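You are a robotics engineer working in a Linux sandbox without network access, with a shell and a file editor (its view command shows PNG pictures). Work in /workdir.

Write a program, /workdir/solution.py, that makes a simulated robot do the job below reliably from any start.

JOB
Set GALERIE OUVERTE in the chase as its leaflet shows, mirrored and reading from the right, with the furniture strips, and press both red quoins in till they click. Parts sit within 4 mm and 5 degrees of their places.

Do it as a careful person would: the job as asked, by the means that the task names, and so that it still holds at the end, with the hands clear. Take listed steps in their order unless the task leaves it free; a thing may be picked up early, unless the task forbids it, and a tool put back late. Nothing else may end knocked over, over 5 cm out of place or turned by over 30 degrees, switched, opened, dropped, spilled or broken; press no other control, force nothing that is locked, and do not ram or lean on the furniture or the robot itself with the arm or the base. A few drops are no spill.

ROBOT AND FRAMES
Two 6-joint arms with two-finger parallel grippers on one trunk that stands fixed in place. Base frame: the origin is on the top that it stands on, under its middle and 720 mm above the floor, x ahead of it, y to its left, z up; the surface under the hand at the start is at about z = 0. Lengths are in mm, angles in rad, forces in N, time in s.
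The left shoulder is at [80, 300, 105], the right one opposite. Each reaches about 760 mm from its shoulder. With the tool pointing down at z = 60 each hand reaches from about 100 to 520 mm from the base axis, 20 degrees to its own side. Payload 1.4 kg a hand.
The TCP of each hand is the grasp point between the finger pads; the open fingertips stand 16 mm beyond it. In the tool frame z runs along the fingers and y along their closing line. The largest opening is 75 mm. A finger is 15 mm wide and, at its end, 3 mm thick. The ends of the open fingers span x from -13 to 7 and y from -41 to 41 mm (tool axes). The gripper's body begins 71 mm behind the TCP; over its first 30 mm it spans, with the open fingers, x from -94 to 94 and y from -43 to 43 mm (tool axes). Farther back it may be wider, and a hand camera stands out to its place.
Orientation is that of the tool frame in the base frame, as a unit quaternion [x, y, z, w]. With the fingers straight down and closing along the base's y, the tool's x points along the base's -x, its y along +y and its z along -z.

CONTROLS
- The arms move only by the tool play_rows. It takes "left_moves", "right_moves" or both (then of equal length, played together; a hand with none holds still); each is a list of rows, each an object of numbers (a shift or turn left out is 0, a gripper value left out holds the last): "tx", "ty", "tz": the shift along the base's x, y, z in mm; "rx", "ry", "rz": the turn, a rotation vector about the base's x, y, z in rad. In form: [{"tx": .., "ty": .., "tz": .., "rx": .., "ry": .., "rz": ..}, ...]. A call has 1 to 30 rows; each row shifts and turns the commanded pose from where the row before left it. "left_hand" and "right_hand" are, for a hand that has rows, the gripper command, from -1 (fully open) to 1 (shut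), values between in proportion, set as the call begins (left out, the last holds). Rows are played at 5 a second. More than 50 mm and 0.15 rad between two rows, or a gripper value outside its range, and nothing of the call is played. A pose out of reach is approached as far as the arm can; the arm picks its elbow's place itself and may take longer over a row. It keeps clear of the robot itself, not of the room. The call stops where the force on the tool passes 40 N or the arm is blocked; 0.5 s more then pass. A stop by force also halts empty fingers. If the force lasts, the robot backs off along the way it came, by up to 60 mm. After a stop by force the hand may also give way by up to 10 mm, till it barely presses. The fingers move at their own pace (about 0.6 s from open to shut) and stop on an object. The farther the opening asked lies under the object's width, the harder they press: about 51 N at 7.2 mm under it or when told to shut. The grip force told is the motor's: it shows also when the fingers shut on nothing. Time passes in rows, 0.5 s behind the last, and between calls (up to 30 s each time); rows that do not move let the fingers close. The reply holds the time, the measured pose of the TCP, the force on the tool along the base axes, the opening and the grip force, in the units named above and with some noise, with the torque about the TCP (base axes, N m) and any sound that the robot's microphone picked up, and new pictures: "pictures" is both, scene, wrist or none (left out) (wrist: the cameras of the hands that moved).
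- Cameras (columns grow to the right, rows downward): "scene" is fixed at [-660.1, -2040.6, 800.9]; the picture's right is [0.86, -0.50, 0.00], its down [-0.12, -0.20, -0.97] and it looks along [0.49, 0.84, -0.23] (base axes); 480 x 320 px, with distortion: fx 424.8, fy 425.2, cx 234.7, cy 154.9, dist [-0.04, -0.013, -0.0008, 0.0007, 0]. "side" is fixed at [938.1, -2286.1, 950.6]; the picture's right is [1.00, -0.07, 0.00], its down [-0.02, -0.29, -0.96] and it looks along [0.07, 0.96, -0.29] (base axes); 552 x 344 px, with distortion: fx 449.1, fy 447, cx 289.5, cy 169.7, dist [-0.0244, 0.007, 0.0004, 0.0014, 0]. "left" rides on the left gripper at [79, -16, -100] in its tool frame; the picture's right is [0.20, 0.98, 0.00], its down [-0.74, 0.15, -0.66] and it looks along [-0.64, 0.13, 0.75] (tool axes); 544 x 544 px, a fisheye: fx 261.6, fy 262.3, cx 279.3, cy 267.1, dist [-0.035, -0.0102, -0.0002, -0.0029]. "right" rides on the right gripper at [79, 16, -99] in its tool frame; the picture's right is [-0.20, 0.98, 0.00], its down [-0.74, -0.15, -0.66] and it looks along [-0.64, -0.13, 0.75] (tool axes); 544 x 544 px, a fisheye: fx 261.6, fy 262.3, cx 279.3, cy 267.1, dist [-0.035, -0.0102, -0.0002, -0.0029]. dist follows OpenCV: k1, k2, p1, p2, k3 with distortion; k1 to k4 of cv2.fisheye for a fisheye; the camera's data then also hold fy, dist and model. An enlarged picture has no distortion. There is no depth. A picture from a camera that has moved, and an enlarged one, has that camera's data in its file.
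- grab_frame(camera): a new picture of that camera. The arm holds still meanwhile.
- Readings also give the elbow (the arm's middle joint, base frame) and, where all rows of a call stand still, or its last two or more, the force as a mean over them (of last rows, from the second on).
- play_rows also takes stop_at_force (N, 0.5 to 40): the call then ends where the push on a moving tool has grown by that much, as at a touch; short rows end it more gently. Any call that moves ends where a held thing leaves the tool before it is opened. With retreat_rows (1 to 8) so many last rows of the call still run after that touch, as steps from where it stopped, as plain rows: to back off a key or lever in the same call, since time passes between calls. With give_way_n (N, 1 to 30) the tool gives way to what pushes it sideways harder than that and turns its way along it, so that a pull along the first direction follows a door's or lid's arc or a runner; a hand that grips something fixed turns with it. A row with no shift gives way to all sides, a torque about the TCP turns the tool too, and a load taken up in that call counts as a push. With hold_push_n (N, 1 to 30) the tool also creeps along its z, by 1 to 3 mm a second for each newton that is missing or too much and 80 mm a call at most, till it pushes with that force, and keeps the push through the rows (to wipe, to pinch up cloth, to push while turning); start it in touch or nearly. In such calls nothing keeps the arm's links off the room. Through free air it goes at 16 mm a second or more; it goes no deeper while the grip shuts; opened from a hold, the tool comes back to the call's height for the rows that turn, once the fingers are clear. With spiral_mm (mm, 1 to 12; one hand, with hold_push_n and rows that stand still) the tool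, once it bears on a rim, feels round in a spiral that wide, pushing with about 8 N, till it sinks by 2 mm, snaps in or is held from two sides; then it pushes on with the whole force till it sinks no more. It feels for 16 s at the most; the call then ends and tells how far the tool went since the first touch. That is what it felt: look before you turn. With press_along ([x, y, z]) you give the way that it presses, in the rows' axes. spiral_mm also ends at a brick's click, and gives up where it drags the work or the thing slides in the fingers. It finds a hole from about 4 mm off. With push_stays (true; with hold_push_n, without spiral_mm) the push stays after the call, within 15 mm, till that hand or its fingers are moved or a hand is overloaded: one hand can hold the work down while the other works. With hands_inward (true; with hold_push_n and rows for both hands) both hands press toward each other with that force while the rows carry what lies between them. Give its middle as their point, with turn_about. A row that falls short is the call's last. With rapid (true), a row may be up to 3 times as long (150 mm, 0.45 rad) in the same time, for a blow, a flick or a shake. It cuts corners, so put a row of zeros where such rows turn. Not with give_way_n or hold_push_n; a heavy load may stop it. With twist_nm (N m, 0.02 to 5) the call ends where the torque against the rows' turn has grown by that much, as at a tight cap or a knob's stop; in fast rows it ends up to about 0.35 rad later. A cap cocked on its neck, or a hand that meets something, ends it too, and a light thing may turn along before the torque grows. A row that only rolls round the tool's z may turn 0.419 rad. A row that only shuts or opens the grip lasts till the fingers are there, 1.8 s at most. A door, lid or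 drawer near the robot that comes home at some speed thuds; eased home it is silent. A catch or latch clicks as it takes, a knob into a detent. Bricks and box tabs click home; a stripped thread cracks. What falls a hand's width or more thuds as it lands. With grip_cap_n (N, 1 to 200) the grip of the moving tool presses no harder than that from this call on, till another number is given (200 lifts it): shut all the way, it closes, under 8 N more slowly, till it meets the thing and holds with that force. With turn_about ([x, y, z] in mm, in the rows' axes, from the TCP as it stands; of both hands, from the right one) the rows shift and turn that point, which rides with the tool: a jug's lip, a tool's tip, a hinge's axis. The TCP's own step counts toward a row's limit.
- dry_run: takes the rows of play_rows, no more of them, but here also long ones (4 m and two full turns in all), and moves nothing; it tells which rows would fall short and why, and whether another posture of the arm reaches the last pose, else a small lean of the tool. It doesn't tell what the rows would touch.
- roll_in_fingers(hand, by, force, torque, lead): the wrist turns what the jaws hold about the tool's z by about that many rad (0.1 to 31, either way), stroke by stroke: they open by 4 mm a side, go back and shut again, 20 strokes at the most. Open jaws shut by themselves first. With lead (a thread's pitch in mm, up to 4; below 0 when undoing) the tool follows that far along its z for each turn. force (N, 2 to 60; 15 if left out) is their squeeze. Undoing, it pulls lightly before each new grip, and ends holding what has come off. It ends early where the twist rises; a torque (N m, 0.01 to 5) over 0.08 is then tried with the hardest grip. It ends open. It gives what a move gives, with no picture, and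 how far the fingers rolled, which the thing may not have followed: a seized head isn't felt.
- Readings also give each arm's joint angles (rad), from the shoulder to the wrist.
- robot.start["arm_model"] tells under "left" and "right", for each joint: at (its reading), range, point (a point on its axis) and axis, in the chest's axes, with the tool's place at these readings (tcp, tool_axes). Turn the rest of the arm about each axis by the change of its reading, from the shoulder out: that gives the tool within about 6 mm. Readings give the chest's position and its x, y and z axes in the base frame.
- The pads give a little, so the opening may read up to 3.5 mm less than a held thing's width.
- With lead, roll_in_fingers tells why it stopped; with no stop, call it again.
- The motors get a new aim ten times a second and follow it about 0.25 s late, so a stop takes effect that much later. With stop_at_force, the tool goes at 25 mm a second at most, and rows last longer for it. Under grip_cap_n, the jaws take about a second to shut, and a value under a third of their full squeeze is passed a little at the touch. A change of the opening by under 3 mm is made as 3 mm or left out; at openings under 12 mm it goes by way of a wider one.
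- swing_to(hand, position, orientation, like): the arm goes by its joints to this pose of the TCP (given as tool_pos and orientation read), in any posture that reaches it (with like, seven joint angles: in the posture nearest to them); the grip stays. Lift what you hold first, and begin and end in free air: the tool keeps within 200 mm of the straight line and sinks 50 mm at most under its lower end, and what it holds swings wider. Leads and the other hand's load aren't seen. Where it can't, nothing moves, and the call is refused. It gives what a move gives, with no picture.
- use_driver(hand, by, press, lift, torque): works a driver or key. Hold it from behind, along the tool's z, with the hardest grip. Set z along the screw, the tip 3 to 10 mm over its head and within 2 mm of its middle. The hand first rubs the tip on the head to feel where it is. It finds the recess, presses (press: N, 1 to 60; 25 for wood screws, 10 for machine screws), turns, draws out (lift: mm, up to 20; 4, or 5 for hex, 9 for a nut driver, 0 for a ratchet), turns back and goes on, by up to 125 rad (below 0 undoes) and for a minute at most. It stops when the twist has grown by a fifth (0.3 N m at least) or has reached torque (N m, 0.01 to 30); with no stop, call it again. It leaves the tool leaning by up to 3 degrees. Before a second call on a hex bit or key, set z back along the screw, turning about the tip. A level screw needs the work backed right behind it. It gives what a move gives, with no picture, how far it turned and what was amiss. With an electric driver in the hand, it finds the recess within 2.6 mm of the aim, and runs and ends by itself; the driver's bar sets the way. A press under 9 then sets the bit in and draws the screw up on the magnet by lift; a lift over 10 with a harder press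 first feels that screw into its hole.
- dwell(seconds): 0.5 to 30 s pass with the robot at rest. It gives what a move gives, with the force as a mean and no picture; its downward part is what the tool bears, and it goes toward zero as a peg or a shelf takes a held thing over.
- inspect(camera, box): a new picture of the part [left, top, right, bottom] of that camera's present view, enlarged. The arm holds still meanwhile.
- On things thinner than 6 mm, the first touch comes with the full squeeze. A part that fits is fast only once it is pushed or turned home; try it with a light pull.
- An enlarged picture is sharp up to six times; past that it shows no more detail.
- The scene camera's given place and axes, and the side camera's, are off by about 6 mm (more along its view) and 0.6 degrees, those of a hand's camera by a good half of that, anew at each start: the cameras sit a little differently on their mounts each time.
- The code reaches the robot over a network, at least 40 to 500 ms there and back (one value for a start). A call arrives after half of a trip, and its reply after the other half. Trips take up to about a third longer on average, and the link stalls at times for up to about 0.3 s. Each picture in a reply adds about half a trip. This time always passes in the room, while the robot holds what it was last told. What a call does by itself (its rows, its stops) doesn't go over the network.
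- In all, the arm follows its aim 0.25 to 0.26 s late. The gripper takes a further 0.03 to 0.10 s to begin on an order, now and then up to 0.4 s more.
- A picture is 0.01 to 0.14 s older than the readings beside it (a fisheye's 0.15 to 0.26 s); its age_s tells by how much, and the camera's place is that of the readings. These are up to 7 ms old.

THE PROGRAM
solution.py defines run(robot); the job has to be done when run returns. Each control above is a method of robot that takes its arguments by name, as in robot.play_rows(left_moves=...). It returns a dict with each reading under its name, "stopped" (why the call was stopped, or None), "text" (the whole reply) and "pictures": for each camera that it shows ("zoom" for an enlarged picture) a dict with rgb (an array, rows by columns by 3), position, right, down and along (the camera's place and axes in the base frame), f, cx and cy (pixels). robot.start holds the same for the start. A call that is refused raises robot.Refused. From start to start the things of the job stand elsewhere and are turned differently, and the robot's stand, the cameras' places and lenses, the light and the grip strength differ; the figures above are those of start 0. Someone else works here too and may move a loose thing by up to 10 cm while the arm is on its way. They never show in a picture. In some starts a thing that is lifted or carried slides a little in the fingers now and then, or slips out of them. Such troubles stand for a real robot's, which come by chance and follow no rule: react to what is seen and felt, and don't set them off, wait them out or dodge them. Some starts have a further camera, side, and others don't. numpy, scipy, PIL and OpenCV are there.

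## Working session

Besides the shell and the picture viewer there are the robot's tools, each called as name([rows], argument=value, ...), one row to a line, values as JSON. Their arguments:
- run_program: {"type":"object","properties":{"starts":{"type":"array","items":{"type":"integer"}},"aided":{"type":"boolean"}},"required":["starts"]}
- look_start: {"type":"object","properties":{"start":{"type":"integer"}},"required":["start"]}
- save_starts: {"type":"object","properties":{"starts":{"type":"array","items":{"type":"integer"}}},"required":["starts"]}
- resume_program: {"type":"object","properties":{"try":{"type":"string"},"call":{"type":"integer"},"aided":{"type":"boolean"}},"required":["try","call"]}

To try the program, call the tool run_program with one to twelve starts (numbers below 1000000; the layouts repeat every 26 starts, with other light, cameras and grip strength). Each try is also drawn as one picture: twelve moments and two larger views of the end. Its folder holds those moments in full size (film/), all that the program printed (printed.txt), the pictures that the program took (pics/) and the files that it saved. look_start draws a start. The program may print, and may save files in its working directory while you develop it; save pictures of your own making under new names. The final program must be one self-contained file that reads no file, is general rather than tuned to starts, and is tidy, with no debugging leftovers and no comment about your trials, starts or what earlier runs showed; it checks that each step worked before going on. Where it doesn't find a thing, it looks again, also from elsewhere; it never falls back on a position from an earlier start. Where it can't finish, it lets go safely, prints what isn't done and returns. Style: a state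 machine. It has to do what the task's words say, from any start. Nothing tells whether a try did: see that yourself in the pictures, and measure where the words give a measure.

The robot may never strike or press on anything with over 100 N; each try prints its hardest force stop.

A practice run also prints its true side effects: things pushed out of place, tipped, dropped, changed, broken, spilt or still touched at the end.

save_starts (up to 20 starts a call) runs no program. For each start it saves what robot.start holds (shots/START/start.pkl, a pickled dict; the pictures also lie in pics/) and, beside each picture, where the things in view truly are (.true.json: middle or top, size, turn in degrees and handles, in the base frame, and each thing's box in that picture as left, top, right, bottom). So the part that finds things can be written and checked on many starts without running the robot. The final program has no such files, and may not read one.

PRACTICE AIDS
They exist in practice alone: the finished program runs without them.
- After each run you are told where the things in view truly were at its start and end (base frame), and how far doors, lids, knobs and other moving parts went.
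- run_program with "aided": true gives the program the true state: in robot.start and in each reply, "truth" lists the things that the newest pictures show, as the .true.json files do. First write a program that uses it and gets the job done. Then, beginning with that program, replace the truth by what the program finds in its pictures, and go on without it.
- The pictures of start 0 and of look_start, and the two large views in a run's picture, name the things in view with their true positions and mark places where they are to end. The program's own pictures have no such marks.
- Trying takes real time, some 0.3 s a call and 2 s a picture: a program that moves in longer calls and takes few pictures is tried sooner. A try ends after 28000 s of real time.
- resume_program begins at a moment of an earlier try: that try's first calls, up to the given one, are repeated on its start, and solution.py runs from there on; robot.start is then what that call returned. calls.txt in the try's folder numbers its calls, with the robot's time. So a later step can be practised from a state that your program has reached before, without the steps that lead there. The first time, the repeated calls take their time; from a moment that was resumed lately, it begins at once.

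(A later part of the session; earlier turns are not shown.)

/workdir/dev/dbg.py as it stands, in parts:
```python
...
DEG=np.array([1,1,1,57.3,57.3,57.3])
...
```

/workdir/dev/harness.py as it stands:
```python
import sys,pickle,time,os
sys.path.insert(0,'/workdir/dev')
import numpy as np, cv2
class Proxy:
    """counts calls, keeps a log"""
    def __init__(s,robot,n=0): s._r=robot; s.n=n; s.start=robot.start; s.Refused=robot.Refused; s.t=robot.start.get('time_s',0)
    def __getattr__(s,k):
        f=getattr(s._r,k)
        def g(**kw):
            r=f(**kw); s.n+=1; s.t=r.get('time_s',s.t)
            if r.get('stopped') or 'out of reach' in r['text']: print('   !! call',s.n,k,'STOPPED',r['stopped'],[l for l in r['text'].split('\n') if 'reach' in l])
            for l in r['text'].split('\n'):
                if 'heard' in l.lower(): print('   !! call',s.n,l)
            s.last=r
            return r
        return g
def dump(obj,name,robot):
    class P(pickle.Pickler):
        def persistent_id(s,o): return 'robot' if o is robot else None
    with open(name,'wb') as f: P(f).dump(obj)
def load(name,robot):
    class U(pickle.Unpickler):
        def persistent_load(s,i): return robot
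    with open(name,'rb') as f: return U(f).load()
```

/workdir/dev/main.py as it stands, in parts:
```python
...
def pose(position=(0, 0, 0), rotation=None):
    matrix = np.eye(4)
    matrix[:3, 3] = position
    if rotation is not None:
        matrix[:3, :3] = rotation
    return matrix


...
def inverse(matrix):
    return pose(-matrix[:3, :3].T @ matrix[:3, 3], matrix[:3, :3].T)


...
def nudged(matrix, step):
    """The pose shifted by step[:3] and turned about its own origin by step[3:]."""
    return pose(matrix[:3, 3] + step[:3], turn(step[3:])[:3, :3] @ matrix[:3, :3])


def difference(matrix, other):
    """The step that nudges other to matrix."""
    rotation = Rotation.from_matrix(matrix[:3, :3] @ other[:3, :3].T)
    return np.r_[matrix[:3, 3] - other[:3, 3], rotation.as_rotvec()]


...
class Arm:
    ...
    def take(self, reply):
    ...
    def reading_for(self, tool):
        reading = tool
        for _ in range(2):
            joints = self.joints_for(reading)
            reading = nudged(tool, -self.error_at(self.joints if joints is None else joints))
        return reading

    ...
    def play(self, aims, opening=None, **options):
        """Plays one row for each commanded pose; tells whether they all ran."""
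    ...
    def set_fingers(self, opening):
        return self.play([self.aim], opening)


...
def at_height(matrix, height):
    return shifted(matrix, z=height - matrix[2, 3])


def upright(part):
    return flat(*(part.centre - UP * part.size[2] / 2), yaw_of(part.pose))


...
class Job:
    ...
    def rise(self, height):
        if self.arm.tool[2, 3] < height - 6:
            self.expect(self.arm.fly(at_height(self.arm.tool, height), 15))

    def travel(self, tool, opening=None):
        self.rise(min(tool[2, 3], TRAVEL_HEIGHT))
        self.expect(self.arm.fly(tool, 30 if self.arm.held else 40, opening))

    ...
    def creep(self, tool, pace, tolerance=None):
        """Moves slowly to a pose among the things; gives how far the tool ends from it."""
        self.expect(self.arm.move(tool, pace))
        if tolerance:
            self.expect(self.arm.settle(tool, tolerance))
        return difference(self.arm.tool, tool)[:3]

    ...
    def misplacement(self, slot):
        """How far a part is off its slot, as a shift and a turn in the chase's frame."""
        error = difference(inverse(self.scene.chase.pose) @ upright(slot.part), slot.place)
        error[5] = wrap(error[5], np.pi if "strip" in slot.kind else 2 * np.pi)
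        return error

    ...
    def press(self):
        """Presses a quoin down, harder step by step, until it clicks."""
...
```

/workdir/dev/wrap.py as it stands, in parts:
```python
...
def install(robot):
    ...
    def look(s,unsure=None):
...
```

```bash
cd /workdir; awk '/^== SET.*quoin/{c=1} c' runs/018_start5/printed.txt | cut -c1-170 | head -50; ls runs/018_start5/ck5[5-9]*; grep -A9 "^== SET.*quoin" runs/016_start0/printed.txt runs/018_start21/printed.txt -h | cut -c1-150; grep -h -A3 "^== CHECK.*quoin" runs/016_start0/printed.txt runs/018_start21/printed.txt | grep off
```

```text
== SET c561 t846 ('quoin', 17)
    travel c563(2) r err [-2.1 -0.6  0.6 -0.1  0.4  0. ] aim-rd [ 1.9  0.5 -0.5] F [ 1.4  0.1 -0.4] w 49.1
  look c564 n 1619 0.84 innov [-0.  -0.6  0.   0.  -0.2 -0.1] 2.9s low: ['long strip 175 0.59']
     held quoin [94.    0.74  0.66] [-1.  -0.   0.3  0.1  1.1 -0.1]
    creep  c565(1) r err [-0.   0.1  0.5 -0.2 -0.4 -0.3] aim-rd [-0.1  0.  -0.4] F [-0.9  0.1 -1. ] w 49.1
    creep  c567(2) r err [-1.   0.1 -1.1 -0.2  0.3  0.3] aim-rd [ 0.9  0.8 -1.4] F [-4.6 -2.6 -1.4] w 49.1
    creep  c568(1) r err [-3.8 -1.2  0.  -0.2  0.4 -0.1] aim-rd [3.9 1.1 0. ] F [-6.4 -3.9 -3.7] w 49.1
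    creep  c569(1) r err [-2.6  0.1  2.9  0.   0.9 -0. ] aim-rd [ 2.6 -0.1 -2.8] F [ 0.7 -0.2  1.3] w 49.1
== CHECK c571 t863 ('quoin', 17)
  look c572 n 1634 0.90 innov [ 0.1  0.5 -0.1  0.1 -0.1  0.1] 0.4s low: []
     unsure quoin [91.    0.98  0.91] [-1.  -0.1  0.   0.  -0.   0.1]
   off slot [-1.6  0.4  2.2  0.  -0.  -0.1]
== CHOOSE c572 t863 
   route right quoin [ 469. -362.] toolyaw 4 open 72.0 chase 0.0s
== PICK c572 t863 ('quoin', 18)
    travel c574(2) r err [ 1.2  1.1  0.9 -0.2 -0.9 -0.1] aim-rd [-1.2 -0.9 -0.8] F [-4.4  1.6 -2.3] w 72.1
  look c575 n 210 1.00 innov [ 0.8  0.6 -0.1 -0.   0.  -0. ] 0.1s low: []
     unsure quoin [122.03   1.     1.  ] [-0.   0.6  0.  -0.  -0.  -0.1]
    creep  c576(1) r err [-1.   0.4  1.5 -0.1  0.1 -0.1] aim-rd [ 1.  -0.4 -1.5] F [ 2.   0.  -0.2] w 72.1
== SET c577 t871 ('quoin', 18)
    travel c579(2) r err [-1.9 -1.9 -0.4 -0.1  0.3 -0.1] aim-rd [1.8 1.7 0.4] F [-0.4 -1.7 -1.9] w 49.1
  look c580 n 1431 0.90 innov [ 0.6  0.1  0.5 -0.  -0.  -0.1] 0.4s low: []
     held quoin [97.    0.75  0.64] [-1.8 -0.1  0.4  0.   0.6  0.1]
    creep  c581(1) r err [-0.5 -1.  -0.5 -0.  -0.3 -0.4] aim-rd [0.4 1.  0.6] F [-4.  -4.  -1.8] w 49.1
    creep  c583(2) r err [-0.3 -0.5 -0.7 -0.5  0.2 -0.1] aim-rd [ 0.8  1.8 -0.7] F [-1.9 -2.  -1.7] w 49.1
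    creep  c584(1) r err [-2.7 -1.2 -0.1 -0.3  0.2 -0.2] aim-rd [2.8 1.2 0.2] F [-2.9 -0.2 -1.5] w 49.1
    creep  c586(2) r err [-2.  -1.6  4.6 -0.2  0.5 -0.1] aim-rd [ 4.1  3.3 -9.1] F [2.2 1.7 6.9] w 49.1
== CHECK c588 t888 ('quoin', 18)
  look c589 n 1497 0.88 innov [-0.7  1.4 -0.7  0.1 -0.   0.3] 0.4s low: []
     unsure quoin [95.    0.88  0.58] [-0.4 -1.   0.  -0.  -0.   1.5]
== CHOOSE c589 t888 
== FINISH c589 t888 ('quoin', 18)
    travel c591(2) r err [-1.   0.   0.1 -0.2 -0.  -0.4] aim-rd [ 0.9 -0.1 -0. ] F [ 0.7  0.8 -4.3] w 75.0
    travel c592(1) l err [-0.6 -1.2 -1.7 -0.1  0.2  0.1] aim-rd [0.5 1.  1.5] F [ 5.5 -1.4  1.1] w 75.0
RESULT ['the quoin (part 19) is not set', 'a quoin has not clicked', 'a quoin has not clicked'] t 893
runs/018_start5/ck555_CHECK.pkl
runs/018_start5/ck556_CHOOSE.pkl
runs/018_start5/ck561_SET.pkl
runs/018_start5/ck571_CHECK.pkl
runs/018_start5/ck572_CHOOSE.pkl
runs/018_start5/ck577_SET.pkl
runs/018_start5/ck588_CHECK.pkl
runs/018_start5/ck589_CHOOSE.pkl
== SET c568 t826 ('quoin', 17)
    travel c570(2) r err [-0.4 -0.4  0.6 -0.2  0.1  0.1] aim-rd [ 0.4  0.3 -0.5] F [2.3 0.2 0. ] w 49.0
  look c571 n 1582 0.90 innov [-0.1 -0.4  0.   0.  -0.3  0.1] 2.1s low: ['long strip 47 0.55']
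     held quoin [91.    0.84] [-0.4 -0.2 -0.2  0.   0.8 -0. ]
    creep  c572(1) r err [-0.9  0.1  1.3 -0.4 -0.4  0.3] aim-rd [ 0.9 -0.  -1.2] F [-1.2  0.5  0. ] w 49.0
    creep  c574(2) r err [ 0.3  0.5 -1.1  0.2 -0.   0.2] aim-rd [-1.1  0.1 -1.8] F [0.  0.7 0.2] w 49.0
    creep  c575(1) r err [-3.2 -0.1  0.6 -0.2  0.4  0.1] aim-rd [ 3.2  0.2 -0.8] F [-1.4  0.1 -0.9] w 49.0
    creep  c579(4) r err [-1.6 -1.   5.5 -0.2  0.  -0.2] aim-rd [  6.3   2.8 -12.5] F [-2.6 -0.4  7.8] w 49.0
== CHECK c581 t847 ('quoin', 17)
  look c582 n 1607 0.89 innov [-0.5  2.2  0.2  0.1 -0.1  0.1] 0.3s low: []
--
== SET c589 t856 ('quoin', 18)
    travel c591(2) r err [ 1.2 -0.6  0.4 -0.1 -0.2 -0.1] aim-rd [-1.   0.5 -0.3] F [-2.3 -3.8 -3. ] w 49.0
  look c592 n 1439 0.86 innov [-0.1  2.1 -0.5  0.1 -0.4  0.2] 1.9s low: []
     held quoin [96.    0.73] [-1.2 -0.2  0.3  0.1  1.  -0.1]
    creep  c593(1) r err [ 1.  -0.5  0.7 -0.1 -0.3  0.3] aim-rd [-1.   0.5 -0.6] F [-1.9 -0.2 -1.6] w 49.0
    creep  c594(1) r err [ 0.7 -0.6  1.3 -0.2 -0.2  0.3] aim-rd [-0.7  0.6 -1.3] F [-0.6  1.  -0.1] w 49.0
    creep  c595(1) r err [-2.6 -2.  -0.6 -0.7  0.3  0.2] aim-rd [2.6 2.  0.5] F [-2.8 -1.3 -2. ] w 49.0
    creep  c597(2) r err [-1.5 -0.2  1.9  0.1  0.5  0. ] aim-rd [ 3.4 -0.2 -4.4] F [1.4 1.4 2.9] w 49.0
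== CHECK c599 t873 ('quoin', 18)
  look c600 n 1421 0.83 innov [-0.4  0.7  0.1  0.1 -0.   0. ] 0.3s low: []
--
== SET c605 t984 ('quoin', 17)
    travel c607(2) r err [ 2.   0.9 -0.6  0.1  0.1 -0.2] aim-rd [-1.7 -0.8  0.5] F [ 1.8  0.2 -0.1] w 49.2
  look c608 n 1603 0.88 innov [-0.1  0.4 -0.2  0.2 -0.4  0. ] 2.9s low: []
     held quoin [71.    0.7   0.68] [ 0.2 -0.3 -1.   0.1  2.  -0.1]
    creep  c610(2) r err [-0.3 -0.5 -0.6 -0.1  0.1 -0.1] aim-rd [2.  0.5 1. ] F [-1.5  0.  -1.7] w 49.2
    creep  c611(1) r err [-0.5 -0.6  0.8 -0.1 -0.2  0. ] aim-rd [ 0.5  0.6 -0.8] F [2.6 0.3 1. ] w 49.2
    creep  c612(1) r err [-4.8 -0.5 -0.7 -0.4  0.6 -0.2] aim-rd [4.8 0.6 0.7] F [-3.5 -0.4 -1.5] w 49.2
    creep  c614(2) r err [-4.2 -0.3  4.7  0.2  0.6 -0.4] aim-rd [  8.8  -0.  -10. ] F [-1.   0.4  9.3] w 49.2
== CHECK c616 t1004 ('quoin', 17)
  look c617 n 1646 0.89 innov [ 0.2 -0.3 -0.1 -0.1 -0.  -0. ] 2.8s low: []
--
== SET c623 t1015 ('quoin', 18)
    travel c625(2) r err [-1.7 -1.1  0.7 -0.1  0.2  0.1] aim-rd [ 1.5  1.  -0.6] F [-0.7 -1.6 -1.3] w 49.2
  look c626 n 1440 0.88 innov [ 0.2  0.5 -0.2  0.1 -0.2  0.1] 0.3s low: []
     held quoin [95.    0.75  0.55] [-1.  -0.1  0.   0.2  0.1 -0.3]
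    creep  c627(1) r err [-0.5  0.1  0.1 -0.2 -0.5  0.1] aim-rd [ 0.4 -0.1 -0.1] F [-1.5  0.  -0.2] w 49.2
    creep  c629(2) r err [ 0.4  0.2 -0.7  0.1 -0.2  0.1] aim-rd [-0.2  0.3 -2.1] F [-0.6  0.   0.4] w 49.2
    creep  c630(1) r err [-3.  -0.7  0.7 -0.3  0.3  0.1] aim-rd [ 3.   0.7 -0.7] F [-2.3 -1.8 -0.3] w 49.2
    creep  c632(2) r err [-2.3  0.1  3.   0.   0.6 -0.1] aim-rd [ 5.1 -0.2 -6.4] F [1.7 2.  3.9] w 49.2
== CHECK c634 t1033 ('quoin', 18)
  look c635 n 1484 0.85 innov [-0.1  0.7 -0.   0.  -0.   0.1] 0.3s low: []
   off slot [-1.8  0.4  2.2  0.  -0.  -0.9]
   off slot [-1.7  0.1  2.2  0.  -0.  -0. ]
   off slot [-2.1  0.4  2.2  0.  -0.  -0.1]
   off slot [-1.9  0.1  2.2  0.  -0.  -0.3]
```

```bash
cd /workdir/dev; cat > x4.py <<'E'
import wrap
from wrap import *
def run(robot,dx,dy,dyaw=0):
    robot=Proxy(robot,0); install(robot)
    job,state,robot.n=load('/workdir/runs/018_start5/ck577_SET.pkl',robot)
    for a in job.arms.values(): a.take(robot.start)
    job.route.goal=nudged(job.route.goal,np.r_[dx,dy,0,0,0,dyaw])
    job.set(); slot=job.slot
    job.look({slot.part:SLID}); print('OFF',(job.misplacement(slot)*DEG).round(1))
    job.slots[-2].clicked=True
    part=slot.part
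    try: job.press()
    except M.Trouble as t: print('TROUBLE',t)
    if not slot.part: job.scene.loose.remove(part); job.scene.set.append(part); slot.part=part
    job.look({part:SLID}); print('AFTER',slot.clicked,(job.misplacement(slot)*DEG).round(1))
E
cat > ../solution.py <<'E'
import sys; sys.path.insert(0,'/workdir/dev')
import x4
def run(robot): x4.run(robot,0,-2.5)
E
```

```text
(no output)
```

resume_program(try="018_start5", call=577)

```text
start 5: the program ran to its end; ended at 916 s after 34 calls; force stops 1, the hardest at 40 N; side effects: none; picture: runs/019_start5/film.png
truly, at the start (base frame, mm): iron chase middle [292.0, -121.0, 20.0], turned -88.0 degrees; letter g block middle [239.0, -352.0, 24.0], turned -91.0 degrees; letter a block middle [300.0, 245.0, 24.0], turned -88.0 degrees; letter l block middle [319.0, -350.0, 24.0], turned -85.0 degrees; letter e block middle [399.0, -347.0, 24.0], turned -89.0 degrees; letter r block middle [220.0, 242.0, 24.0], turned -86.0 degrees; letter i block middle [241.0, -412.0, 24.0], turned -90.0 degrees; letter e block middle [378.0, 312.0, 24.0], turned -87.0 degrees; long furniture strip middle [420.0, 94.0, 20.0], turned -88.0 degrees; letter o block middle [317.0, -290.0, 24.0], turned -90.0 degrees; letter u block middle [380.0, 247.0, 24.0], turned -87.0 degrees; letter v block middle [218.0, 307.0, 24.0], turned -91.0 degrees; letter e block middle [298.0, 310.0, 24.0], turned -88.0 degrees; letter r block middle [397.0, -287.0, 24.0], turned -85.0 degrees; letter t block middle [237.0, -292.0, 24.0], turned -89.0 degrees; letter e block middle [321.0, -410.0, 24.0], turned -86.0 degrees
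truly, at the end (base frame, mm): iron chase middle [292.0, -121.0, 20.0], turned -88.0 degrees; letter g block middle [343.0, -189.0, 27.0], turned -88.0 degrees; letter a block middle [342.0, -157.0, 27.0], turned -88.0 degrees; letter l block middle [341.0, -127.0, 27.0], turned -88.0 degrees; letter e block middle [340.0, -103.0, 27.0], turned -88.0 degrees; letter r block middle [280.0, -83.0, 27.0], turned -88.0 degrees; letter i block middle [338.0, -52.0, 27.0], turned -88.0 degrees; letter e block middle [278.0, -33.0, 27.0], turned -88.0 degrees; long furniture strip middle [251.0, -114.0, 23.0], turned -88.0 degrees; letter o block middle [283.0, -192.0, 27.0], turned -88.0 degrees; letter u block middle [283.0, -165.0, 27.0], turned -88.0 degrees; letter v block middle [282.0, -137.0, 27.0], turned -88.0 degrees; letter e block middle [281.0, -110.0, 27.0], turned -88.0 degrees; letter r block middle [339.0, -76.0, 27.0], turned -88.0 degrees; letter t block middle [279.0, -57.0, 27.0], turned -88.0 degrees; letter e block middle [337.0, -31.0, 27.0], turned -88.0 degrees
    travel c579(2) r err [-1.8 -1.8 -0.1 -0.1  0.3 -0.6] aim-rd [1.6 1.6 0.2] F [-5.9 -5.3 -3.4] w 49.1
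  look c580 n 1449 0.89 innov [-0.1  1.1  0.3  0.1 -0.1  0.2] 0.4s low: []
     held quoin [97.    0.75  0.73] [-1.6 -0.1  0.2  0.1  0.4  0. ]
    creep  c581(1) r err [-0.4  0.1 -0.3 -0.3 -0.5 -0.3] aim-rd [0.4 0.  0.4] F [-2.  -1.1 -1.8] w 49.1
    creep  c583(2) r err [ 0.1  0.3 -0.8  0.   0.2 -0.2] aim-rd [ 0.3  1.  -1.4] F [-1.2 -1.   0.6] w 49.1
    creep  c584(1) r err [-2.9 -0.1  0.  -0.2  0.2 -0.1] aim-rd [2.9 0.1 0. ] F [-1.6 -0.2 -0.4] w 49.1
    creep  c586(2) r err [-2.6 -1.6  4.7 -0.1  0.1 -0.2] aim-rd [ 5.   3.2 -9.5] F [0.7 0.4 6.3] w 49.1
  look c589 n 1456 0.89 innov [ 0.3  0.  -0.1  0.   0.1 -0. ] 0.4s low: []
     unsure quoin [94.    0.9   0.64] [-0.4 -1.5  0.  -0.  -0.   2.4]
OFF [-0.7 -5.4  2.2  0.  -0.   2.2]
    travel c591(2) r err [ 1.1 -0.6  0.4 -0.2  0.1 -0.7] aim-rd [-1.   0.6 -0.3] F [2.9 3.8 1. ] w 0.0
  look c592 n 1683 0.87 innov [ 0.5 -0.7  0.7 -0.2  0.2 -0.1] 0.5s low: []
    creep  c594(2) r err [ 0.4 -0.  -0.9 -0.  -0.2  0.1] aim-rd [-0.4  1.3 -2.5] F [ 0.8 -0.1  1.9] w 0.0
   !! call 607 play_rows STOPPED stopped in row 3 (right hand): the force on the tool passed its limit at 40 N (the readings are from after the stop); the commanded pose is now the measured one []
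    travel c610(2) r err [-0.5  0.7 -1.1  0.  -0.1 -0.2] aim-rd [ 0.2 -0.4  0.6] F [ 0.1  0.4 -1.5] w 0.0
TROUBLE the quoin has not clicked
  look c611 n 1757 0.86 innov [-0.1  0.2 -0.2  0.1 -0.   0.2] 0.4s low: []
     unsure quoin [99.67  0.75  0.68] [ 0.2 -0.2 -0.  -0.  -0.  -1. ]
AFTER False [-0.5 -5.   2.2  0.  -0.   0.1]
```

```bash
cd /workdir; sed -i 's/x4.run(robot,0,-2.5)/x4.run(robot,0,0)/' solution.py
```

```text
(no output)
```

resume_program(try="018_start5", call=577)

```text
start 5: the program ran to its end; ended at 919 s after 34 calls; force stops 0; side effects: none; picture: runs/020_start5/film.png
truly, at the start (base frame, mm): iron chase middle [292.0, -121.0, 20.0], turned -88.0 degrees; letter g block middle [239.0, -352.0, 24.0], turned -91.0 degrees; letter a block middle [300.0, 245.0, 24.0], turned -88.0 degrees; letter l block middle [319.0, -350.0, 24.0], turned -85.0 degrees; letter e block middle [399.0, -347.0, 24.0], turned -89.0 degrees; letter r block middle [220.0, 242.0, 24.0], turned -86.0 degrees; letter i block middle [241.0, -412.0, 24.0], turned -90.0 degrees; letter e block middle [378.0, 312.0, 24.0], turned -87.0 degrees; long furniture strip middle [420.0, 94.0, 20.0], turned -88.0 degrees; letter o block middle [317.0, -290.0, 24.0], turned -90.0 degrees; letter u block middle [380.0, 247.0, 24.0], turned -87.0 degrees; letter v block middle [218.0, 307.0, 24.0], turned -91.0 degrees; letter e block middle [298.0, 310.0, 24.0], turned -88.0 degrees; letter r block middle [397.0, -287.0, 24.0], turned -85.0 degrees; letter t block middle [237.0, -292.0, 24.0], turned -89.0 degrees; letter e block middle [321.0, -410.0, 24.0], turned -86.0 degrees
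truly, at the end (base frame, mm): iron chase middle [292.0, -121.0, 20.0], turned -88.0 degrees; letter g block middle [343.0, -189.0, 27.0], turned -88.0 degrees; letter a block middle [342.0, -157.0, 27.0], turned -88.0 degrees; letter l block middle [341.0, -127.0, 27.0], turned -88.0 degrees; letter e block middle [340.0, -103.0, 27.0], turned -88.0 degrees; letter r block middle [280.0, -83.0, 27.0], turned -88.0 degrees; letter i block middle [338.0, -52.0, 27.0], turned -88.0 degrees; letter e block middle [278.0, -33.0, 27.0], turned -88.0 degrees; long furniture strip middle [251.0, -113.0, 23.0], turned -88.0 degrees; letter o block middle [283.0, -192.0, 27.0], turned -88.0 degrees; letter u block middle [283.0, -165.0, 27.0], turned -88.0 degrees; letter v block middle [282.0, -137.0, 27.0], turned -88.0 degrees; letter e block middle [281.0, -110.0, 27.0], turned -88.0 degrees; letter r block middle [339.0, -76.0, 27.0], turned -88.0 degrees; letter t block middle [279.0, -57.0, 27.0], turned -88.0 degrees; letter e block middle [337.0, -31.0, 27.0], turned -88.0 degrees
    travel c579(2) r err [-1.7 -0.7  0.6  0.1  0.  -0. ] aim-rd [ 1.5  0.7 -0.5] F [1.3 1.2 0.7] w 49.1
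  look c580 n 1439 0.90 innov [ 0.1  0.2  0.3 -0.1 -0.   0. ] 0.4s low: []
     held quoin [97.    0.76  0.75] [-1.4 -0.2 -0.3  0.2 -0.   0. ]
    creep  c581(1) r err [-0.6  0.2 -0.2 -0.4 -0.7 -0.1] aim-rd [ 0.6 -0.1  0.2] F [-2.4 -1.4 -2. ] w 49.1
    creep  c583(2) r err [ 0.7  0.1 -0.4 -0.   0.  -0.2] aim-rd [-0.   0.1 -1.9] F [-0.5 -0.4  1.5] w 49.1
    creep  c584(1) r err [-2.7 -1.1  0.5 -0.3  0.2 -0.2] aim-rd [ 2.8  1.1 -0.4] F [1.7 3.3 0.1] w 49.1
    creep  c587(3) r err [-3.3 -1.9  4.7 -0.4  0.1  0.1] aim-rd [  8.    5.2 -11.6] F [-1.7 -2.2  6.3] w 49.1
  look c590 n 1476 0.90 innov [-0.2  0.7 -0.2  0.1 -0.1  0. ] 0.4s low: []
     unsure quoin [93.    0.89  0.58] [ 0.3 -0.3  0.   0.  -0.   1.2]
OFF [-0.8 -2.2  2.2  0.  -0.   1.3]
    travel c592(2) r err [ 0.5 -1.8 -0.5 -0.5  0.1 -0.5] aim-rd [-0.4  1.6  0.5] F [-0.1  0.2 -0.1] w 0.0
  look c593 n 1656 0.88 innov [ 0.4 -0.8  0.6 -0.1  0.1 -0. ] 2.8s low: ['quoin 75 0.47']
    creep  c594(1) r err [ 0.7 -0.3  2.2  0.2 -0.3 -0.2] aim-rd [-0.7  0.4 -2.2] F [0.7 0.1 0.4] w 0.0
    travel c610(2) r err [ 0.8 -1.5  0.1  0.3 -0.3 -0.2] aim-rd [-0.8  1.4 -0.1] F [-1.7 -1.4 -1.3] w 0.0
TROUBLE the quoin has not clicked
  look c611 n 1763 0.88 innov [-0.7  1.3  0.1  0.  -0.   0.2] 0.4s low: ['quoin 103 0.59']
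     unsure quoin [103.8    0.59   0.53] [ 0.3  0.1  0.  -0.  -0.  -0.3]
AFTER False [-0.8 -0.9  2.2  0.  -0.   0.2]
```

```bash
cd /workdir/dev
cat > x4.py <<'E'
import wrap
from wrap import *
def run(robot):
    robot=Proxy(robot,0); install(robot)
    job,state,robot.n=load('/workdir/runs/018_start5/ck577_SET.pkl',robot)
    for a in job.arms.values(): a.take(robot.start)
    self=job; arm,scene,slot=job.arm,job.scene,job.slot
    def tool(shove,height,tilt=0.0,y=0):
        step=np.r_[shove*slot.shove+height*UP+(0,y,0),tilt*np.cross(UP,slot.shove)]
        return scene.chase.pose@nudged(self.route.goal,step)@inverse(arm.grip)
    self.travel(tool(-4,33)); self.look()
    for rep in range(5):
        self.creep(tool(-4,26,slot.tilt),12,(1.2,1.2,3))
        self.creep(tool(-4,14,slot.tilt),9,(1.5,1.5,1.5))
        self.creep(tool(3.5,14,slot.tilt),4)
        self.creep(tool(0.5,5),5)
        self.look()
        goal=tool(-0.5,5); rd=arm.reading_for(goal); seq=[]
        for k in range(10):
            m=difference(goal,arm.tool); seq.append(m[:3].round(1).tolist())
            if abs(m[1])<0.4 and abs(m[2])<1.2: break
            step=np.r_[0,np.sign(m[1])*max(0.7*abs(m[1]),0.6)*(abs(m[1])>=0.4),0.7*m[2],0,0,0]
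            arm.play([nudged(arm.aim,step)]*2)
        print('SEQ',seq)
        self.look(); print('HELD OFF',(difference(inverse(scene.chase.pose)@arm.held.pose,slot.place)*DEG).round(1))
        if rep<4: self.creep(tool(-1,14,slot.tilt),9); self.creep(tool(-4,33,0,(-1)**rep*10),12)
    part=arm.held; arm.held=None; arm.set_fingers(arm.width+12); self.rise(66)
    slot.part=part; part.pose=at_height(upright(part),17.2); scene.set.append(part)
    job.look({slot.part:SLID}); print('OFF',(job.misplacement(slot)*DEG).round(1))
    job.slots[-2].clicked=True
    try: job.press()
    except M.Trouble as t: print('TROUBLE',t)
    if not slot.part: job.scene.loose.remove(part); job.scene.set.append(part); slot.part=part
    job.look({part:SLID}); print('AFTER',slot.clicked,(job.misplacement(slot)*DEG).round(1))
E
sed -i 's/x4.run(robot,0,0)/x4.run(robot)/' ../solution.py
```

```text
(no output)
```

resume_program(try="018_start5", call=577)

```text
start 5: the program ran to its end; ended at 955 s after 67 calls; force stops 0; side effects: none; picture: runs/021_start5/film.png
truly, at the start (base frame, mm): iron chase middle [292.0, -121.0, 20.0], turned -88.0 degrees; letter g block middle [239.0, -352.0, 24.0], turned -91.0 degrees; letter a block middle [300.0, 245.0, 24.0], turned -88.0 degrees; letter l block middle [319.0, -350.0, 24.0], turned -85.0 degrees; letter e block middle [399.0, -347.0, 24.0], turned -89.0 degrees; letter r block middle [220.0, 242.0, 24.0], turned -86.0 degrees; letter i block middle [241.0, -412.0, 24.0], turned -90.0 degrees; letter e block middle [378.0, 312.0, 24.0], turned -87.0 degrees; long furniture strip middle [420.0, 94.0, 20.0], turned -88.0 degrees; letter o block middle [317.0, -290.0, 24.0], turned -90.0 degrees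; letter u block middle [380.0, 247.0, 24.0], turned -87.0 degrees; letter v block middle [218.0, 307.0, 24.0], turned -91.0 degrees; letter e block middle [298.0, 310.0, 24.0], turned -88.0 degrees; letter r block middle [397.0, -287.0, 24.0], turned -85.0 degrees; letter t block middle [237.0, -292.0, 24.0], turned -89.0 degrees; letter e block middle [321.0, -410.0, 24.0], turned -86.0 degrees
truly, at the end (base frame, mm): iron chase middle [293.0, -121.0, 20.0], turned -88.0 degrees; letter g block middle [343.0, -189.0, 27.0], turned -88.0 degrees; letter a block middle [342.0, -157.0, 27.0], turned -88.0 degrees; letter l block middle [341.0, -128.0, 27.0], turned -88.0 degrees; letter e block middle [340.0, -103.0, 27.0], turned -88.0 degrees; letter r block middle [280.0, -84.0, 27.0], turned -88.0 degrees; letter i block middle [338.0, -53.0, 27.0], turned -88.0 degrees; letter e block middle [279.0, -33.0, 27.0], turned -88.0 degrees; long furniture strip middle [251.0, -114.0, 23.0], turned -88.0 degrees; letter o block middle [284.0, -192.0, 27.0], turned -88.0 degrees; letter u block middle [283.0, -165.0, 27.0], turned -88.0 degrees; letter v block middle [282.0, -137.0, 27.0], turned -88.0 degrees; letter e block middle [281.0, -110.0, 27.0], turned -88.0 degrees; letter r block middle [339.0, -76.0, 27.0], turned -88.0 degrees; letter t block middle [279.0, -57.0, 27.0], turned -88.0 degrees; letter e block middle [338.0, -31.0, 27.0], turned -88.0 degrees
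-0.5  0.2 -1.1 -0.5  0.1 -0.2] aim-rd [-0.9 -1.9 -0.1] F [-1.  -0.6 -0.2] w 49.1
    creep  c615(1) r err [ 0.3  0.7  1.4 -0.4  0.1 -0.3] aim-rd [-0.4 -0.6 -1.3] F [0.9 0.  0.2] w 49.1
    creep  c616(1) r err [-3.3 -0.7 -0.5 -0.7  0.5 -0.4] aim-rd [3.4 0.7 0.7] F [-2.7 -1.7 -1.8] w 49.1
    creep  c617(1) r err [-1.6  0.2 -0.3 -0.2  1.1  0. ] aim-rd [ 1.6 -0.   0.4] F [1.5 1.3 0.2] w 49.1
  look c618 n 1254 0.87 innov [-0.2 -0.3 -0.1 -0.  -0.   0.1] 0.4s low: []
     held quoin [69.    0.74  0.73] [ 0.5  0.2 -0.3  0.1  0.8 -0.1]
SEQ [[1.0, -0.1, 0.1]]
  look c619 n 1257 0.87 innov [-0.  0.  0.  0.  0.  0.] 0.4s low: []
     held quoin [69.    0.72  0.72] [ 0.1  0.  -0.   0.   0.4 -0. ]
HELD OFF [-2.5  0.1  4.9 -0.3  2.2  0.2]
    creep  c620(1) r err [-0.4  0.8 -0.8 -0.4 -0.2 -0. ] aim-rd [ 0.4 -0.7  0.9] F [-0.8 -1.7 -1.6] w 49.1
    creep  c621(1) r err [ 1.7  3.1 -1.   0.1  0.1 -0.3] aim-rd [-1.8 -3.   1. ] F [1.9 1.2 0.4] w 49.1
    creep  c622(1) r err [ 0.1 -0.  -0.3 -0.  -0.5 -0.2] aim-rd [-0.2  0.1  0.3] F [-1.8 -1.1 -1.3] w 49.1
    creep  c624(2) r err [ 0.4 -0.  -1.  -0.1 -0.3 -0.1] aim-rd [-1.2 -0.6 -2. ] F [-0.7 -0.3 -0.3] w 49.1
    creep  c625(1) r err [-4.1 -0.9 -0.2 -0.5  0.4 -0.1] aim-rd [4.2 0.8 0.3] F [-3.2 -2.  -2.6] w 49.1
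    creep  c626(1) r err [-1.5 -0.  -1.1 -0.4  0.9  0.2] aim-rd [1.6 0.1 1.3] F [ 1.2  0.7 -1.1] w 49.1
  look c627 n 1269 0.88 innov [-0.4  0.3  0.1 -0.   0.  -0.1] 0.3s low: []
     held quoin [68.    0.84  0.84] [-0.1  0.1 -0.3  0.  -1.2  0.1]
SEQ [[1.8, -0.3, 0.7]]
  look c628 n 1248 0.89 innov [ 0.  0.  0.  0. -0. -0.] 0.3s low: []
     held quoin [69.    0.8   0.79] [-0.2 -0.1  0.2 -0.  -0.1  0. ]
HELD OFF [-2.   0.2  4.1 -0.3 -0.3  0.2]
  look c631 n 1520 0.89 innov [-0.1  0.7 -0.1 -0.1 -0.2  0.3] 0.4s low: []
     unsure quoin [92.    0.96  0.83] [ 0.4  0.1  0.  -0.  -0.  -0.1]
OFF [-1.6  0.4  2.2  0.  -0.   0.1]
    travel c633(2) r err [ 0.9 -0.6 -0.6 -0.3 -0.2 -0.5] aim-rd [-0.8  0.5  0.5] F [2.2 1.8 0.9] w 0.0
  look c634 n 1726 0.86 innov [ 0.6 -0.8  0.4 -0.2  0.2  0. ] 2.9s low: []
    creep  c636(2) r err [-0.1 -0.1  0.1 -0.1 -0.2 -0.1] aim-rd [-0.8  1.  -3.4] F [-0.4 -1.9  1.2] w 0.0
   !! call 640 heard: snap
    travel c643(2) r err [ 0.7 -0.1 -1.7  0.  -0.3 -0.2] aim-rd [-0.6  0.1  1.5] F [ 0.  -1.5 -1.6] w 0.0
  look c644 n 1752 0.89 innov [-0.5  1.   0.2  0.2 -0.1  0.1] 0.5s low: []
     unsure quoin [67.12  0.99  0.97] [-0.3 -0.3  0.   0.  -0.   0.1]
AFTER True [-1.6 -0.4  2.2  0.  -0.   0.2]
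```

```bash
cd /workdir; grep -E "SEQ|HELD|look|held" runs/021_start5/printed.txt | cut -c1-220; ls runs/021_start5/v*
```

```text
  look c580 n 1459 0.88 innov [ 0.   0.3  0.3 -0.1  0.   0. ] 0.4s low: []
     held quoin [98.    0.76  0.67] [-1.5 -0.1  0.   0.2  0.2  0. ]
  look c586 n 1271 0.88 innov [-0.  -0.2 -0.2 -0.   0.1 -0.1] 0.3s low: []
     held quoin [71.    0.75  0.73] [ 0.3 -0.2 -0.2 -0.2  0.5  0.1]
SEQ [[-0.6, 1.3, 0.5], [0.6, 0.5, 0.5], [0.9, 0.2, 0.5]]
  look c589 n 1264 0.87 innov [ 0.3  0.   0.1  0.1  0.  -0. ] 0.4s low: []
     held quoin [68.    0.78  0.78] [ 0.1  0.  -0.2 -0.  -0.3  0. ]
HELD OFF [-2.1 -0.3  4.8 -0.1  1.4 -0.3]
  look c599 n 1278 0.88 innov [-0.4  0.4 -0.1  0.  -0.   0.1] 0.3s low: []
     held quoin [69.    0.81  0.81] [-0.1 -0.   0.   0.1 -0.5 -0. ]
SEQ [[1.4, -0.4, 0.8]]
  look c600 n 1278 0.88 innov [ 0.  0.  0.  0. -0.  0.] 0.4s low: []
     held quoin [69.    0.8   0.79] [-0.   0.   0.   0.  -0.1 -0. ]
HELD OFF [-2.1  0.3  4.3 -0.4  0.3  0.2]
  look c608 n 1268 0.88 innov [ 0.4 -0.2  0.1 -0.1 -0.  -0.1] 0.3s low: []
     held quoin [69.    0.74  0.73] [ 0.1  0.   0.1 -0.3  0.7  0.1]
SEQ [[-0.2, 0.4, -0.1], [-0.6, 0.2, -0.0]]
  look c610 n 1272 0.88 innov [-0.1  0.1  0.   0.1  0.  -0. ] 0.3s low: []
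     held quoin [69.    0.74  0.73] [ 0.   0.  -0.3  0.  -0.5  0. ]
HELD OFF [-0.7 -0.3  5.3 -0.3  0.8 -0.1]
  look c618 n 1254 0.87 innov [-0.2 -0.3 -0.1 -0.  -0.   0.1] 0.4s low: []
     held quoin [69.    0.74  0.73] [ 0.5  0.2 -0.3  0.1  0.8 -0.1]
SEQ [[1.0, -0.1, 0.1]]
  look c619 n 1257 0.87 innov [-0.  0.  0.  0.  0.  0.] 0.4s low: []
     held quoin [69.    0.72  0.72] [ 0.1  0.  -0.   0.   0.4 -0. ]
HELD OFF [-2.5  0.1  4.9 -0.3  2.2  0.2]
  look c627 n 1269 0.88 innov [-0.4  0.3  0.1 -0.   0.  -0.1] 0.3s low: []
     held quoin [68.    0.84  0.84] [-0.1  0.1 -0.3  0.  -1.2  0.1]
SEQ [[1.8, -0.3, 0.7]]
  look c628 n 1248 0.89 innov [ 0.  0.  0.  0. -0. -0.] 0.3s low: []
     held quoin [69.    0.8   0.79] [-0.2 -0.1  0.2 -0.  -0.1  0. ]
HELD OFF [-2.   0.2  4.1 -0.3 -0.3  0.2]
  look c631 n 1520 0.89 innov [-0.1  0.7 -0.1 -0.1 -0.2  0.3] 0.4s low: []
  look c634 n 1726 0.86 innov [ 0.6 -0.8  0.4 -0.2  0.2  0. ] 2.9s low: []
  look c644 n 1752 0.89 innov [-0.5  1.   0.2  0.2 -0.1  0.1] 0.5s low: []
runs/021_start5/v580.jpg
runs/021_start5/v586.jpg
runs/021_start5/v589.jpg
runs/021_start5/v599.jpg
runs/021_start5/v600.jpg
runs/021_start5/v608.jpg
runs/021_start5/v610.jpg
runs/021_start5/v618.jpg
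runs/021_start5/v619.jpg
runs/021_start5/v627.jpg
runs/021_start5/v628.jpg
runs/021_start5/v631.jpg
runs/021_start5/v634.jpg
runs/021_start5/v644.jpg
```

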